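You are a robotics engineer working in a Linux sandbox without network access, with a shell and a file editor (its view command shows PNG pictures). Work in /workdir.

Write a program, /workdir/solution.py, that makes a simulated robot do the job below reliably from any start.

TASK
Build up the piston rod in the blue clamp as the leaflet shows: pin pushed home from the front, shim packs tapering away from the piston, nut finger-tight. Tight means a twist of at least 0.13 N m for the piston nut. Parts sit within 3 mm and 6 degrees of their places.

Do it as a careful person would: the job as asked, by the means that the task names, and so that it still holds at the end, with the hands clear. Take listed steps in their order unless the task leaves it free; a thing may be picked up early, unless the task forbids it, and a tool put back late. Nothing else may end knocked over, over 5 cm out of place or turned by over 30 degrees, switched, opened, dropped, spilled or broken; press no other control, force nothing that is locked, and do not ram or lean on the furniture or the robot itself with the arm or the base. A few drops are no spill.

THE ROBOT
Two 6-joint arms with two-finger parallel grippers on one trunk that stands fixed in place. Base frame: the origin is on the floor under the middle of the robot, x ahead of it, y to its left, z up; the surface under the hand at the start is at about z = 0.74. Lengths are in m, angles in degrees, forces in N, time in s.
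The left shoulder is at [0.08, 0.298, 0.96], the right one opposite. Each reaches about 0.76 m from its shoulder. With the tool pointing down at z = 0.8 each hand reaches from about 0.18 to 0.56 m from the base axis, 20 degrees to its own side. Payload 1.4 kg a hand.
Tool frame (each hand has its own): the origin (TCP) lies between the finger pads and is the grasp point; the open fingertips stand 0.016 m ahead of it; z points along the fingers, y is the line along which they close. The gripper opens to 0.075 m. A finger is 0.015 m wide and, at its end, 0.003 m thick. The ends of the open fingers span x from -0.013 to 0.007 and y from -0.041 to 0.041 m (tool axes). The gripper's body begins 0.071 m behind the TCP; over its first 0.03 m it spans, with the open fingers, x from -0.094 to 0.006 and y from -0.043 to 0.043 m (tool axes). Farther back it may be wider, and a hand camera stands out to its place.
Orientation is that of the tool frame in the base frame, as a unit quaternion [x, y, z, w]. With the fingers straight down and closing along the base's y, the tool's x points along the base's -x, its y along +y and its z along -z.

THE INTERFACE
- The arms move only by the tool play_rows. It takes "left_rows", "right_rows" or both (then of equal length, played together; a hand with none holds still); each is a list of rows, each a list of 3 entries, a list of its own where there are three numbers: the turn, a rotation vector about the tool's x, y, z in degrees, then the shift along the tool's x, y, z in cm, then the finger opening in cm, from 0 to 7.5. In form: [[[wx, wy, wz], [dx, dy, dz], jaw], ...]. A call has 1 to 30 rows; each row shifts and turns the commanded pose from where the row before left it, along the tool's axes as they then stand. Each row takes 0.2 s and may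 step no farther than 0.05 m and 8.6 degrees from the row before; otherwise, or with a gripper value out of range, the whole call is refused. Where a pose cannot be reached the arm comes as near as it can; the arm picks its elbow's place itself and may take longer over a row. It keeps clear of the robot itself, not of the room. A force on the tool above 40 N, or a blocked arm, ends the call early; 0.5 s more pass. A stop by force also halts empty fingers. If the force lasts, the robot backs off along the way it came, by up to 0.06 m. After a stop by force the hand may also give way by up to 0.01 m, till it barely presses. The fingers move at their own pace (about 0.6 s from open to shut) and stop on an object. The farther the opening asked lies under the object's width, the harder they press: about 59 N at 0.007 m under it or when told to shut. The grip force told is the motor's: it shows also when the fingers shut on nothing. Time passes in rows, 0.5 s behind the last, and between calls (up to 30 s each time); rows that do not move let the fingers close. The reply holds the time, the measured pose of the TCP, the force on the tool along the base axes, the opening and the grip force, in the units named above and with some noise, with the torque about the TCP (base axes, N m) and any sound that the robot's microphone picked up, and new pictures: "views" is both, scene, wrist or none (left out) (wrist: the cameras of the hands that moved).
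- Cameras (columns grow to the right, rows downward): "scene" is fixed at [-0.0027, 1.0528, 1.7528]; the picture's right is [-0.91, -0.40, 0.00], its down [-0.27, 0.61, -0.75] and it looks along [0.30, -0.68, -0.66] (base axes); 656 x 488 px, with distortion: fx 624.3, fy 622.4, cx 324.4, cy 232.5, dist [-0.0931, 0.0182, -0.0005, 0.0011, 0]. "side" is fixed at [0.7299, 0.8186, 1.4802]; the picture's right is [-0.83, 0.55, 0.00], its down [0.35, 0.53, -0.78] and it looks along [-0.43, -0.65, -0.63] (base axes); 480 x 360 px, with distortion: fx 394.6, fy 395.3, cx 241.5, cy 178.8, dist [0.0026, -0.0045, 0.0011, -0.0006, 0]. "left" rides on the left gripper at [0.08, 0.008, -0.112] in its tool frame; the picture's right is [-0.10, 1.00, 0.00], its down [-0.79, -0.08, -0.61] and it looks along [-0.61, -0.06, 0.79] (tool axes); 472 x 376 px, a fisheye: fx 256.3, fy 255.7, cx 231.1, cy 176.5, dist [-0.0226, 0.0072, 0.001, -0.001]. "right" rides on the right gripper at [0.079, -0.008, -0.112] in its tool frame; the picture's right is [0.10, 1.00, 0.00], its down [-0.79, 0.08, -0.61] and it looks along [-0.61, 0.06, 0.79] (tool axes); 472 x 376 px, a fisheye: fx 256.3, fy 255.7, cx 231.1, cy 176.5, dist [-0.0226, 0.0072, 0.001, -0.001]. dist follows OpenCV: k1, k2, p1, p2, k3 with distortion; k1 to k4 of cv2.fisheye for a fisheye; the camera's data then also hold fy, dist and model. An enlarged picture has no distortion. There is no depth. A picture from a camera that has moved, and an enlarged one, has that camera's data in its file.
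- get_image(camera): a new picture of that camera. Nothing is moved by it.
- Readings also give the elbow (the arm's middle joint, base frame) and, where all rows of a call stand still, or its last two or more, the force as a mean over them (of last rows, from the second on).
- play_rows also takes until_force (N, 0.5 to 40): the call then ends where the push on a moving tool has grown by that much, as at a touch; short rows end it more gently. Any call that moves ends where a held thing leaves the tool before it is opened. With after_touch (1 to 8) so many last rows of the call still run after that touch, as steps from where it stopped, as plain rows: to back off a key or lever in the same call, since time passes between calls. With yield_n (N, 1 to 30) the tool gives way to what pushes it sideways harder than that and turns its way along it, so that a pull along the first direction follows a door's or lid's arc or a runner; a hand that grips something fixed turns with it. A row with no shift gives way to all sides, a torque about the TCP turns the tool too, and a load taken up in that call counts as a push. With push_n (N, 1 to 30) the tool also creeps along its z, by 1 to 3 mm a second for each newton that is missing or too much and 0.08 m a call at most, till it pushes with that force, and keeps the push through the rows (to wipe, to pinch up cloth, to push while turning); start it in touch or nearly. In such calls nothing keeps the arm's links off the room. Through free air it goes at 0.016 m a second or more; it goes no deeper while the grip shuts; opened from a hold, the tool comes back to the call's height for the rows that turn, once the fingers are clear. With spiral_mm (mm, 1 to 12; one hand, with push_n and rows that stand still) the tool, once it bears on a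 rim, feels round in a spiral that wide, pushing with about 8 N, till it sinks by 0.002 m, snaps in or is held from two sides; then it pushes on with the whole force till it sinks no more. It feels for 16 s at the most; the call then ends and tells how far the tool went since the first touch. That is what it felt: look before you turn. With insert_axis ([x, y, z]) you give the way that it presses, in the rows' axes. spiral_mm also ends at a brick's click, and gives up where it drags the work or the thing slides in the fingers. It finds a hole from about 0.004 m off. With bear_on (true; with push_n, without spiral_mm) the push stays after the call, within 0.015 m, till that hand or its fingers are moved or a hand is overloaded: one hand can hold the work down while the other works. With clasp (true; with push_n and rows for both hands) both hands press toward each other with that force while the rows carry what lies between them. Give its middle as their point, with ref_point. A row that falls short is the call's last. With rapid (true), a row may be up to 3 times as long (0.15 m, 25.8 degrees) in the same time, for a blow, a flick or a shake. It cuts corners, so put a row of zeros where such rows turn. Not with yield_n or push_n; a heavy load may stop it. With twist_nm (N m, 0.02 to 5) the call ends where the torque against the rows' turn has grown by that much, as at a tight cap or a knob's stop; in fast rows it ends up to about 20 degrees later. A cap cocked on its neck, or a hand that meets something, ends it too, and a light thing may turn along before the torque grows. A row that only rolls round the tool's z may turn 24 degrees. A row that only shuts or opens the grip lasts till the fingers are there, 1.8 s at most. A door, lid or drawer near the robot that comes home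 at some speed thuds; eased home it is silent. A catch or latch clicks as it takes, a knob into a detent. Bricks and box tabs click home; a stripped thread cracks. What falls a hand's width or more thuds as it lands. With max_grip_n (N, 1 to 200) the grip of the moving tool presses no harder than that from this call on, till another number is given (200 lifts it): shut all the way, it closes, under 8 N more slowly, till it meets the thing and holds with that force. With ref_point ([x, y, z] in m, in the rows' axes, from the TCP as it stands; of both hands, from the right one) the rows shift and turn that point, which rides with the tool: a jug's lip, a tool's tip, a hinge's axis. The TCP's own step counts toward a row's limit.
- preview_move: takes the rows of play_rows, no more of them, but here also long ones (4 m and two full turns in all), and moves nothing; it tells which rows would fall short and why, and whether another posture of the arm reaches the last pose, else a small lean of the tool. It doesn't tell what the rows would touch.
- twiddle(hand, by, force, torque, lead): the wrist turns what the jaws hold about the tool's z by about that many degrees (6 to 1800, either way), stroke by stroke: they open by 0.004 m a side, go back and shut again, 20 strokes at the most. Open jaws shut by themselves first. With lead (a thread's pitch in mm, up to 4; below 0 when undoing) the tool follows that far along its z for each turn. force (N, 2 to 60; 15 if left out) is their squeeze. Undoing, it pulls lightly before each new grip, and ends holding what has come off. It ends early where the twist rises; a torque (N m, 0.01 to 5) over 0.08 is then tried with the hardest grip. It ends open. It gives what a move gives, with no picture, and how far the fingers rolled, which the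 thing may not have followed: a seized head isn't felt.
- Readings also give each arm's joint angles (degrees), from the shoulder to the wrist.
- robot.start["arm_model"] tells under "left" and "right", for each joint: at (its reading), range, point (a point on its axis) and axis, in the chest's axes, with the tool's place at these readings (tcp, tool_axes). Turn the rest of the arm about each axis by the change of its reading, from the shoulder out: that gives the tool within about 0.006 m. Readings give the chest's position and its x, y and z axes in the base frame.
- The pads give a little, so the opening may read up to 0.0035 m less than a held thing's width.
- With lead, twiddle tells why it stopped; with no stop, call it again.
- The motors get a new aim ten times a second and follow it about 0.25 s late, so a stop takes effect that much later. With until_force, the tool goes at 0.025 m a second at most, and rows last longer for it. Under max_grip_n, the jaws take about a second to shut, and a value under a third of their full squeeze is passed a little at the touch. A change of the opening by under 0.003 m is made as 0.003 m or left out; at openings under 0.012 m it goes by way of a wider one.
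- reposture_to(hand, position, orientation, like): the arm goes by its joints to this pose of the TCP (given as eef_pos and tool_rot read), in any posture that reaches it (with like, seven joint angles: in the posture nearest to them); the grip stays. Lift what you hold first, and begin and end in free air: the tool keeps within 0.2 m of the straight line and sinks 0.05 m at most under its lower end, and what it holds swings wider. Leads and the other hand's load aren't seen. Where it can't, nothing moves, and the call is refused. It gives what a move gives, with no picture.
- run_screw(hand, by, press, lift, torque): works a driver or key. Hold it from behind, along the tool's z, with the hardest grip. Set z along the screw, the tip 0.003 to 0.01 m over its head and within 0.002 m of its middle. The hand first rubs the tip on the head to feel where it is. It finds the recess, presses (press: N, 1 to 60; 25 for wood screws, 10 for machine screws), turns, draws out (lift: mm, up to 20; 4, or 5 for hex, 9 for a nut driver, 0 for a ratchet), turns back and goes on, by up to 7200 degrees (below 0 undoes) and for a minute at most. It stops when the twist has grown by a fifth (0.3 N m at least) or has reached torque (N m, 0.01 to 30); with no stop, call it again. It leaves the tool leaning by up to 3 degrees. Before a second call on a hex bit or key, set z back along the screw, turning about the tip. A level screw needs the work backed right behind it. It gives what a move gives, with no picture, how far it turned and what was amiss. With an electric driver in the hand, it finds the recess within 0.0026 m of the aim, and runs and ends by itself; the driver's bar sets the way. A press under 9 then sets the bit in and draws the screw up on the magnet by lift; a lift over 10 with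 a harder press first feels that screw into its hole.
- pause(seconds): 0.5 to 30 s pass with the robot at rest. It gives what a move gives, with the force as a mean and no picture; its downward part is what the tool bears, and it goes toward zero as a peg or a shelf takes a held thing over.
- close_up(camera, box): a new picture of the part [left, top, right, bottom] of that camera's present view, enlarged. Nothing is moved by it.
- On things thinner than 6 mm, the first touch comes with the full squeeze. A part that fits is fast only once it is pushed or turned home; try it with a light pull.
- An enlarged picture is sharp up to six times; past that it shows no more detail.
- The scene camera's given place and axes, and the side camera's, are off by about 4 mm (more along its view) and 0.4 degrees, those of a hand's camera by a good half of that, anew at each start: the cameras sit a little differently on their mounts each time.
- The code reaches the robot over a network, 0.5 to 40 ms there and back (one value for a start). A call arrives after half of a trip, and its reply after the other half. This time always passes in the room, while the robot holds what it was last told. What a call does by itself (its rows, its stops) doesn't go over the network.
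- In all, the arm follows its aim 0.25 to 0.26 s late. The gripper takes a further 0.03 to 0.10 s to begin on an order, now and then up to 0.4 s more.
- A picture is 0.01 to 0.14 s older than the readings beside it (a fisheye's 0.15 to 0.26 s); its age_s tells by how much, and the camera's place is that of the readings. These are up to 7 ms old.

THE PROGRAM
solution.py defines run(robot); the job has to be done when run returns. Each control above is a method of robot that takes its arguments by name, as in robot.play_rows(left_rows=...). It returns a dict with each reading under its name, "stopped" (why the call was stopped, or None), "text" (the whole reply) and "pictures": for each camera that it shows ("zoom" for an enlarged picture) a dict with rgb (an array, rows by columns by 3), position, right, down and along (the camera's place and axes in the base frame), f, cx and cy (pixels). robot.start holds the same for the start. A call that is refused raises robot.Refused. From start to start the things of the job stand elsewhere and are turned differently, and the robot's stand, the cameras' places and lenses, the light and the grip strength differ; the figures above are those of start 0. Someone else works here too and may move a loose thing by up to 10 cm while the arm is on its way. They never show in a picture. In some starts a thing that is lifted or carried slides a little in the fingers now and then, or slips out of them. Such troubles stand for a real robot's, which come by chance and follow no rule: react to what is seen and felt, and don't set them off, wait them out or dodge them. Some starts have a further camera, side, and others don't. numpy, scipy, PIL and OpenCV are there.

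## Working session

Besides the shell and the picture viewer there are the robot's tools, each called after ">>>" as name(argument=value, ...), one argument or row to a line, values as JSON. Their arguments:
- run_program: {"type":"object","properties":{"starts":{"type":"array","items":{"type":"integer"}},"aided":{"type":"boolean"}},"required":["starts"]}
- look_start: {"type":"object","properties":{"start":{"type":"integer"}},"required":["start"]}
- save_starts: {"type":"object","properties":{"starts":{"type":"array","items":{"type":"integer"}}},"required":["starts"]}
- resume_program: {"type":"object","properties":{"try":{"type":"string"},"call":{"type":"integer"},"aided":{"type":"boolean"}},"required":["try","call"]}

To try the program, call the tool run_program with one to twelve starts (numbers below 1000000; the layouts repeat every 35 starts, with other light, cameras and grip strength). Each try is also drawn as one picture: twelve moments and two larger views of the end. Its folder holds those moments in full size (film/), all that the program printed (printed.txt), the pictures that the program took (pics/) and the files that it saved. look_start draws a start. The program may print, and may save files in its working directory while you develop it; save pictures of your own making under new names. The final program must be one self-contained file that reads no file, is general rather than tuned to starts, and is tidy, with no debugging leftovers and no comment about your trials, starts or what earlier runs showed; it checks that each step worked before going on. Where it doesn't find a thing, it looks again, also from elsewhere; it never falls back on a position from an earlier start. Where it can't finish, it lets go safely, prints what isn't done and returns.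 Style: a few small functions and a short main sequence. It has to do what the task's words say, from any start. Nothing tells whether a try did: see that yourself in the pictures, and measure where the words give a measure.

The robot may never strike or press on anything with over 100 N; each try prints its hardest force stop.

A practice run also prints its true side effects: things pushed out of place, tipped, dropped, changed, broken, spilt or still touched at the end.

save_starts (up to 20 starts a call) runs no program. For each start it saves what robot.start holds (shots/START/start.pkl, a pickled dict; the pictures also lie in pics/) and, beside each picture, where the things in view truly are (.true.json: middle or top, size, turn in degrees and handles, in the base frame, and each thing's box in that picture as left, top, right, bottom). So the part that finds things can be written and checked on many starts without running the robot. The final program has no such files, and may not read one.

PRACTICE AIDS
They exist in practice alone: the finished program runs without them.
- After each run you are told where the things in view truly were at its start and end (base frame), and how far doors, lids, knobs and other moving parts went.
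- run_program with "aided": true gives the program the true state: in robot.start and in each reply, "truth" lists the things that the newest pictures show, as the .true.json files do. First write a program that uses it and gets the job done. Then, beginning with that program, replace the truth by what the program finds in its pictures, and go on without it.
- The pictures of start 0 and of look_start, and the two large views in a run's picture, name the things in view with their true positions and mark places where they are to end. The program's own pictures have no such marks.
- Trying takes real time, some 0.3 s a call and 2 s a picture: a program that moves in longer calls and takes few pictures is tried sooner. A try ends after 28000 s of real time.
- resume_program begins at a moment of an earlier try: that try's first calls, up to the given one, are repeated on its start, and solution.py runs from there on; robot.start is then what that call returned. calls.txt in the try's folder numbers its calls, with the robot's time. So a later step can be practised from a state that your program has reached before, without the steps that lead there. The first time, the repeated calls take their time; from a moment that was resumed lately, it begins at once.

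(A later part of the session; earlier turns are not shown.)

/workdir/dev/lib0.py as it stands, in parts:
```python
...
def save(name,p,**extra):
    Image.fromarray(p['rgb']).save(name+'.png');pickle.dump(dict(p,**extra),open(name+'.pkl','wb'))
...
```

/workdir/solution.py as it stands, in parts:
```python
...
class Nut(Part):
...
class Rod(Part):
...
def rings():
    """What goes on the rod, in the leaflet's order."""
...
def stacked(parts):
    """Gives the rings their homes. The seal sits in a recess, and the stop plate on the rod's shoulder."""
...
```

View /workdir/tmp/a.jpg

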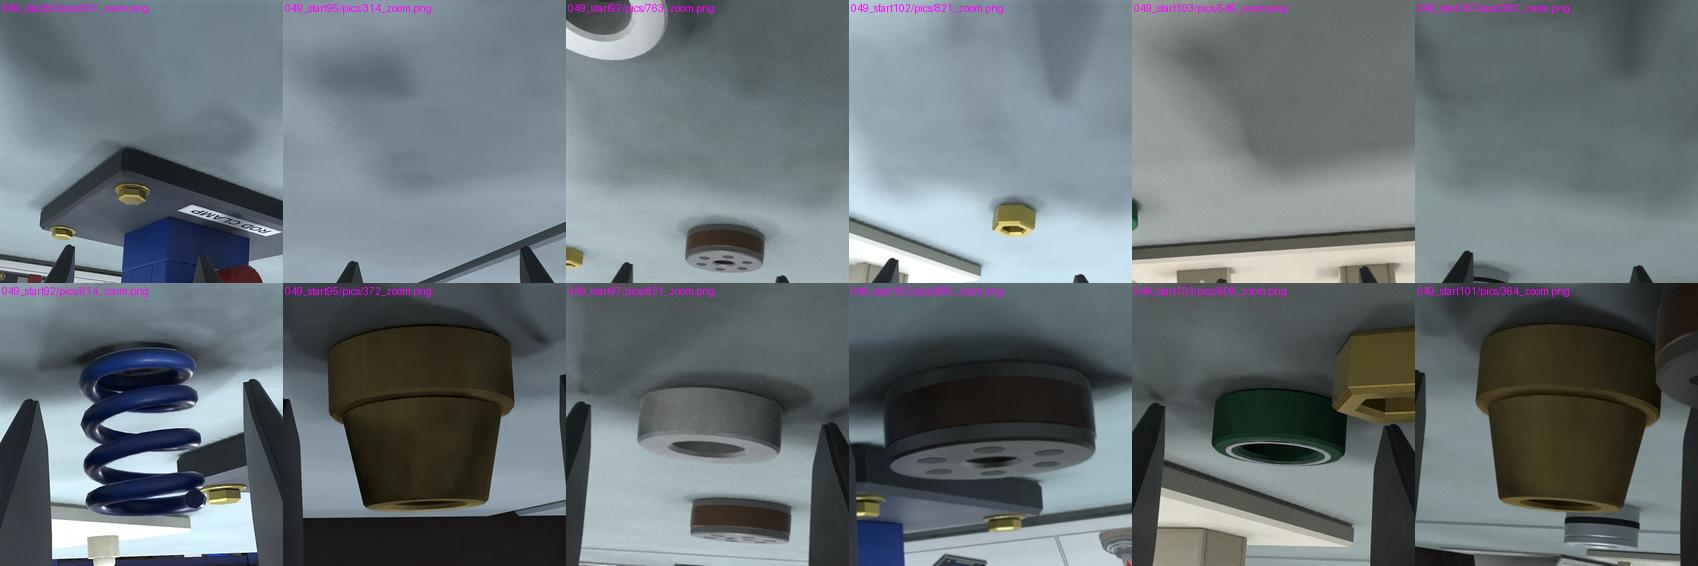

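View /workdir/tmp/b.jpg

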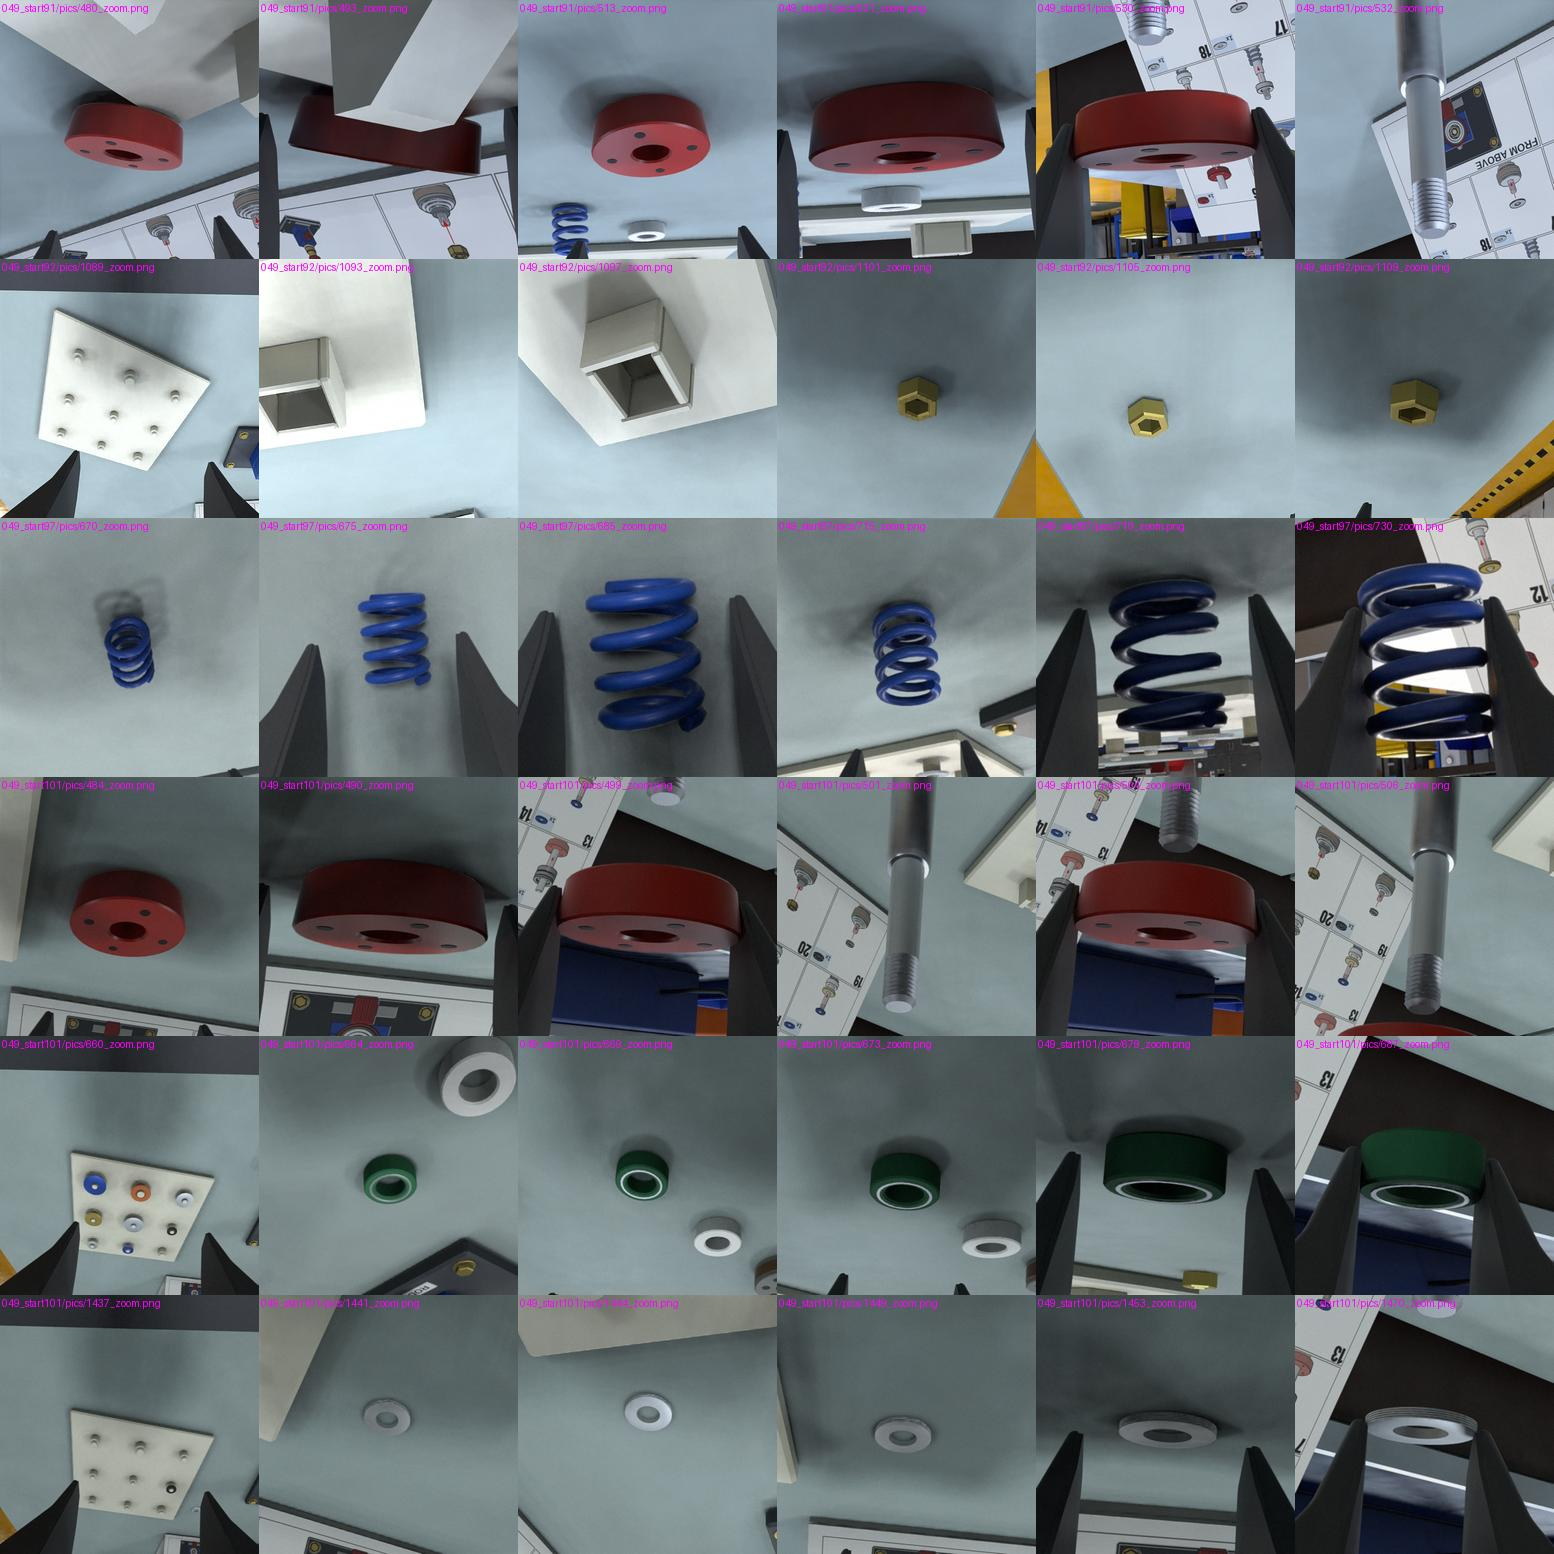

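View /workdir/tmp/c.jpg

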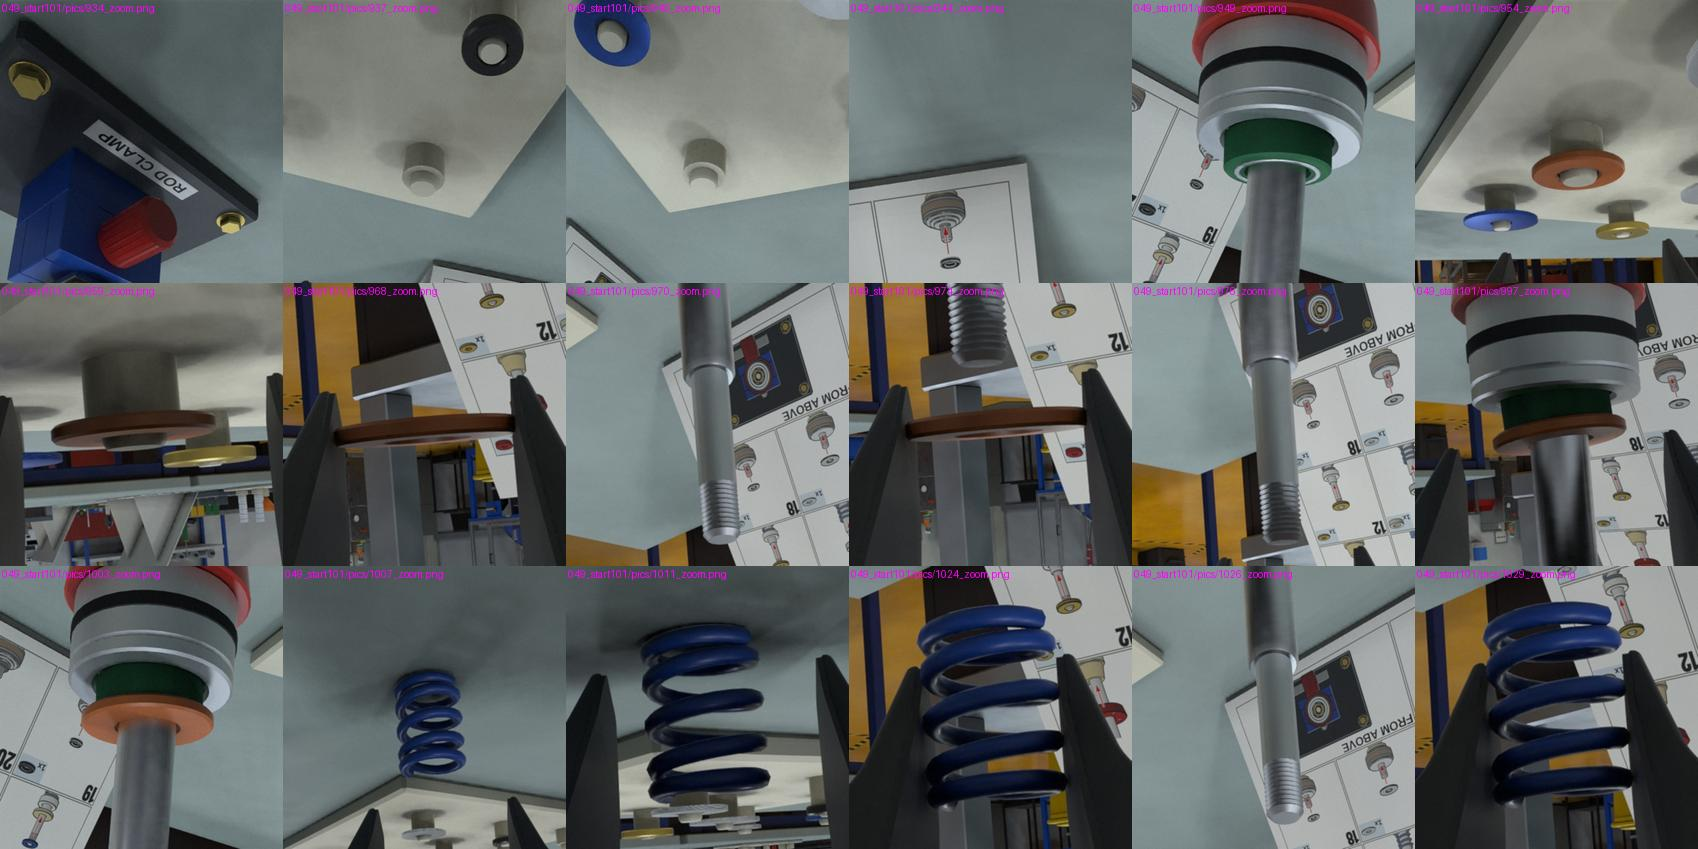

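```bash
cd /workdir && python3 - <<'E'
import solution as S, numpy as np
rod=S.Rod(); top=S.TABLE+rod.home.p[2]+S.TIP
for p in S.stacked(S.rings())+[S.Nut()]:
    z=top+p.home.p[2]
    print(f"{p.name:24s} bottom {z:.4f} middle {z+p.height/2:.4f}")
from PIL import Image
a=Image.open('runs/049_start101/film.png').crop((0,600,1280,1000)); b=Image.open('runs/049_start93/film.png').crop((0,600,1280,1000))
M=Image.new('RGB',(1280,800)); M.paste(a,(0,0)); M.paste(b,(0,400)); M=M.resize((1760,1100),Image.LANCZOS); M.save('tmp/a.jpg',quality=92)
E
for s in 91:408:426 92:1035:1046 97:601:618 101:415:428 101:598:616 101:1384:1394; do IFS=: read a b c <<<"$s"; echo "== $s"; ls runs/049_start$a/pics | grep -c . >/dev/null; awk -v b=$b -v c=$c '$1>=b-12 && $1<=c {printf "%s:%s:%s ", $1,$2,substr($4,1,5)} END{print ""}' runs/049_start$a/calls.txt; done; rm -rf __pycache__; md5sum solution.py; ls
```

```text
bump washer              bottom 0.8090 middle 0.8105
bump rubber              bottom 0.8120 middle 0.8270
end cover                bottom 0.8420 middle 0.8480
seal head                bottom 0.8540 middle 0.8650
rod seal                 bottom 0.8720 middle 0.8765
seal keeper              bottom 0.8810 middle 0.8825
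spring                   bottom 0.8840 middle 0.8990
spring collar            bottom 0.9140 middle 0.9185
stop plate               bottom 0.9330 middle 0.9350
small blue shims         bottom 0.9370 middle 0.9380
large blue shims         bottom 0.9390 middle 0.9400
piston                   bottom 0.9410 middle 0.9480
large silver shims       bottom 0.9550 middle 0.9560
medium silver shims      bottom 0.9570 middle 0.9580
small silver shims       bottom 0.9590 middle 0.9600
nut washer               bottom 0.9610 middle 0.9630
nut                      bottom 0.9720 middle 0.9765
== 91:408:426
396:419.4:pause 397:419.5:close 398:420.6:play_ 399:421.6:pause 400:421.6:close 401:423.0:play_ 402:424.0:pause 403:424.0:close 404:425.8:play_ 405:426.8:pause 406:426.8:close 407:428.4:play_ 408:429.4:pause 409:429.4:close 410:430.6:play_ 411:431.6:pause 412:431.6:close 413:433.6:play_ 414:436.1:play_ 415:437.2:pause 416:437.2:close 417:438.7:play_ 418:439.8:pause 419:439.8:close 420:440.9:play_ 421:441.9:pause 422:442.0:close 423:443.3:play_ 424:444.3:pause 425:444.3:close 426:445.5:play_ 
== 92:1035:1046
1023:1045.8:close 1024:1047.2:play_ 1025:1048.2:pause 1026:1048.3:close 1027:1049.2:play_ 1028:1050.2:pause 1029:1050.3:close 1030:1051.9:play_ 1031:1052.9:pause 1032:1052.9:close 1033:1054.3:play_ 1034:1056.8:play_ 1035:1057.9:pause 1036:1057.9:close 1037:1060.1:play_ 1038:1065.9:play_ 1039:1066.9:pause 1040:1067.0:close 1041:1082.9:play_ 1042:1083.9:pause 1043:1084.0:close 1044:1088.9:play_ 1045:1093.1:play_ 1046:1094.1:pause 
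== 97:601:618
589:584.4:play_ 590:585.4:pause 591:585.4:close 592:587.0:play_ 593:588.0:pause 594:588.0:close 595:589.1:play_ 596:590.1:pause 597:590.1:close 598:592.0:play_ 599:594.6:play_ 600:595.6:pause 601:595.6:close 602:597.1:play_ 603:598.1:pause 604:598.2:close 605:599.3:play_ 606:600.3:pause 607:600.3:close 608:601.6:play_ 609:602.6:pause 610:602.6:close 611:603.8:play_ 612:604.8:pause 613:604.8:close 614:606.4:play_ 615:607.4:pause 616:607.4:close 617:608.7:play_ 618:621.1:play_ 
== 101:415:428
403:431.0:play_ 404:432.0:pause 405:432.0:close 406:433.8:play_ 407:434.8:pause 408:434.8:close 409:436.3:play_ 410:437.3:pause 411:437.3:close 412:438.4:play_ 413:439.4:pause 414:439.4:close 415:441.4:play_ 416:443.9:play_ 417:444.9:pause 418:444.9:close 419:446.5:play_ 420:447.5:pause 421:447.5:close 422:448.5:play_ 423:449.5:pause 424:449.5:close 425:450.9:play_ 426:451.9:pause 427:451.9:close 428:453.0:play_ 
== 101:598:616
586:635.4:close 587:637.1:play_ 588:638.1:pause 589:638.1:close 590:639.7:play_ 591:640.7:pause 592:640.7:close 593:641.8:play_ 594:642.8:pause 595:642.8:close 596:644.8:play_ 597:647.3:play_ 598:648.3:pause 599:648.3:close 600:649.9:play_ 601:650.9:pause 602:650.9:close 603:651.8:play_ 604:652.8:pause 605:652.8:close 606:654.2:play_ 607:655.2:pause 608:655.2:close 609:656.3:play_ 610:657.3:pause 611:657.3:close 612:659.0:play_ 613:660.0:pause 614:660.0:close 615:661.3:play_ 616:678.8:play_ 
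== 101:1384:1394
1372:1580.2:close 1373:1581.7:play_ 1374:1582.7:pause 1375:1582.7:close 1376:1584.0:play_ 1377:1588.7:play_ 1378:1589.7:pause 1379:1589.7:close 1380:1591.9:play_ 1381:1592.9:pause 1382:1592.9:close 1383:1599.8:play_ 1384:1603.4:play_ 1385:1604.4:pause 1386:1604.4:close 1387:1605.8:play_ 1388:1606.7:play_ 1389:1607.7:pause 1390:1607.7:close 1391:1608.5:play_ 1392:1609.2:play_ 1393:1609.9:play_ 1394:1610.6:play_ 
19a56d1a242f45c29a631af613349ec0  solution.py
dev
pics
runs
shots
solution.py
start0
tmp
```

View /workdir/tmp/a.jpg

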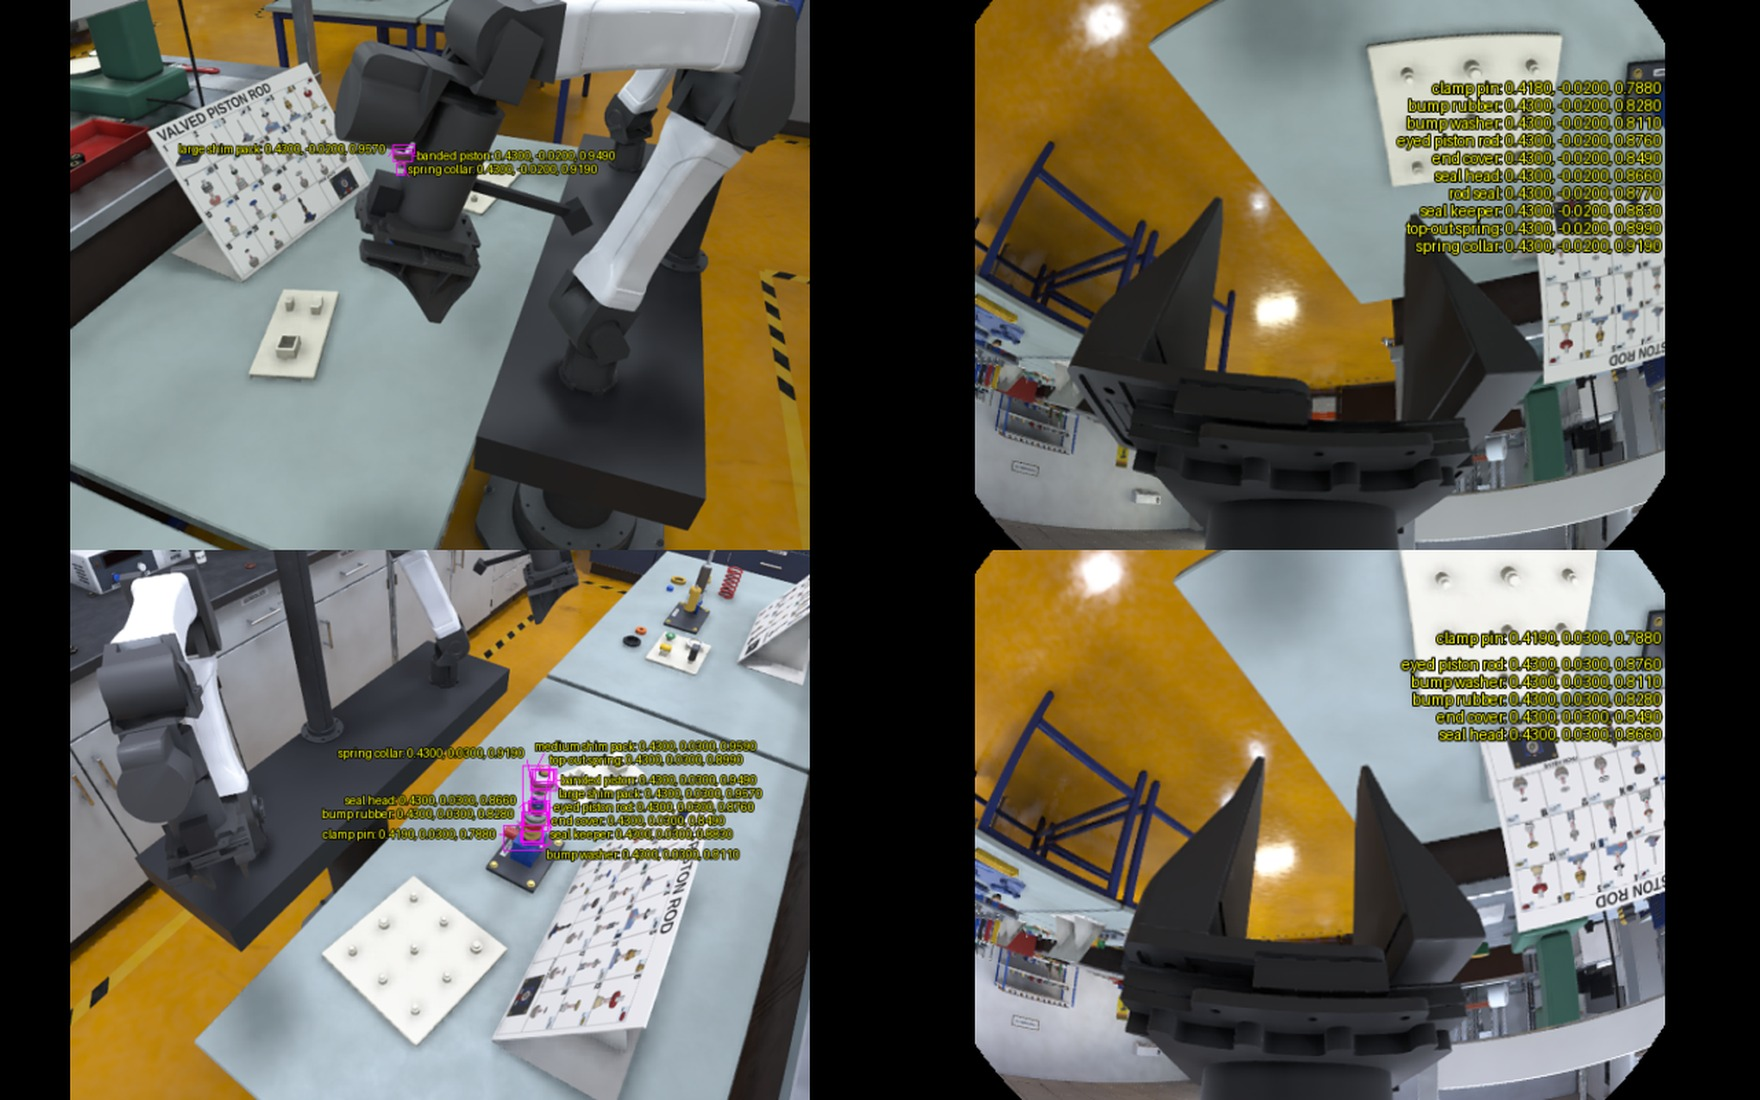

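```bash
cd /workdir && python3 - <<'E'
import glob,os,json
import numpy as np
num=lambda f:int(os.path.basename(f).split('_')[0])
for s,c in [(93,None),(91,408),(92,1035),(97,601),(101,415),(101,598),(101,1384)]:
    z=sorted(glob.glob(f'runs/049_start{s}/pics/*_zoom.json'),key=num)
    L=[l.split() for l in open(f'runs/049_start{s}/calls.txt')]
    cu=[i for i,l in enumerate(L) if l[3]=='close_up']
    if c is None: print(len(z),len(cu)); continue
    k=[num(f) for f in z].index(c)
    a,b=cu[k],cu[k+1]
    print(s,c,len(z),len(cu),'calls',L[a][0],'->',L[b][0],[ (L[i][3][:5],round(float(L[i][1])-float(L[i-1][1]),1)) for i in range(a+1,b)])
E
md5sum solution.py runs/049_start91/solution.py
```

```text
176 176
91 408 197 197 calls 371 -> 388 [('play_', 0.8), ('play_', 0.7), ('play_', 0.7), ('play_', 0.8), ('play_', 0.7), ('play_', 0.7), ('play_', 2.0), ('play_', 0.7), ('play_', 0.7), ('play_', 0.9), ('play_', 0.7), ('play_', 1.4), ('play_', 2.6), ('play_', 3.9), ('play_', 1.0), ('pause', 1.0)]
92 1035 213 213 calls 979 -> 989 [('play_', 0.9), ('play_', 2.2), ('play_', 0.7), ('play_', 0.7), ('play_', 1.4), ('play_', 1.5), ('play_', 4.2), ('play_', 1.0), ('pause', 1.0)]
97 601 214 214 calls 556 -> 573 [('play_', 1.0), ('play_', 0.7), ('play_', 0.7), ('play_', 0.7), ('play_', 0.7), ('play_', 0.7), ('play_', 0.7), ('play_', 0.7), ('play_', 2.6), ('play_', 0.7), ('play_', 0.7), ('play_', 1.3), ('play_', 2.3), ('play_', 2.4), ('play_', 0.9), ('pause', 1.0)]
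101 415 309 309 calls 378 -> 390 [('play_', 0.8), ('play_', 0.7), ('play_', 1.9), ('play_', 0.7), ('play_', 0.8), ('play_', 0.8), ('play_', 1.3), ('play_', 1.9), ('play_', 2.7), ('play_', 1.1), ('pause', 1.0)]
101 598 309 309 calls 554 -> 571 [('play_', 0.8), ('play_', 0.7), ('play_', 0.7), ('play_', 0.7), ('play_', 0.7), ('play_', 0.7), ('play_', 0.8), ('play_', 0.7), ('play_', 3.2), ('play_', 0.7), ('play_', 0.7), ('play_', 1.3), ('play_', 2.1), ('play_', 3.5), ('play_', 0.9), ('pause', 1.0)]
101 1384 309 309 calls 1322 -> 1332 [('play_', 0.8), ('play_', 2.1), ('play_', 0.7), ('play_', 0.7), ('play_', 1.4), ('play_', 2.2), ('play_', 3.0), ('play_', 0.9), ('pause', 1.0)]
19a56d1a242f45c29a631af613349ec0  solution.py
19a56d1a242f45c29a631af613349ec0  runs/049_start91/solution.py
```

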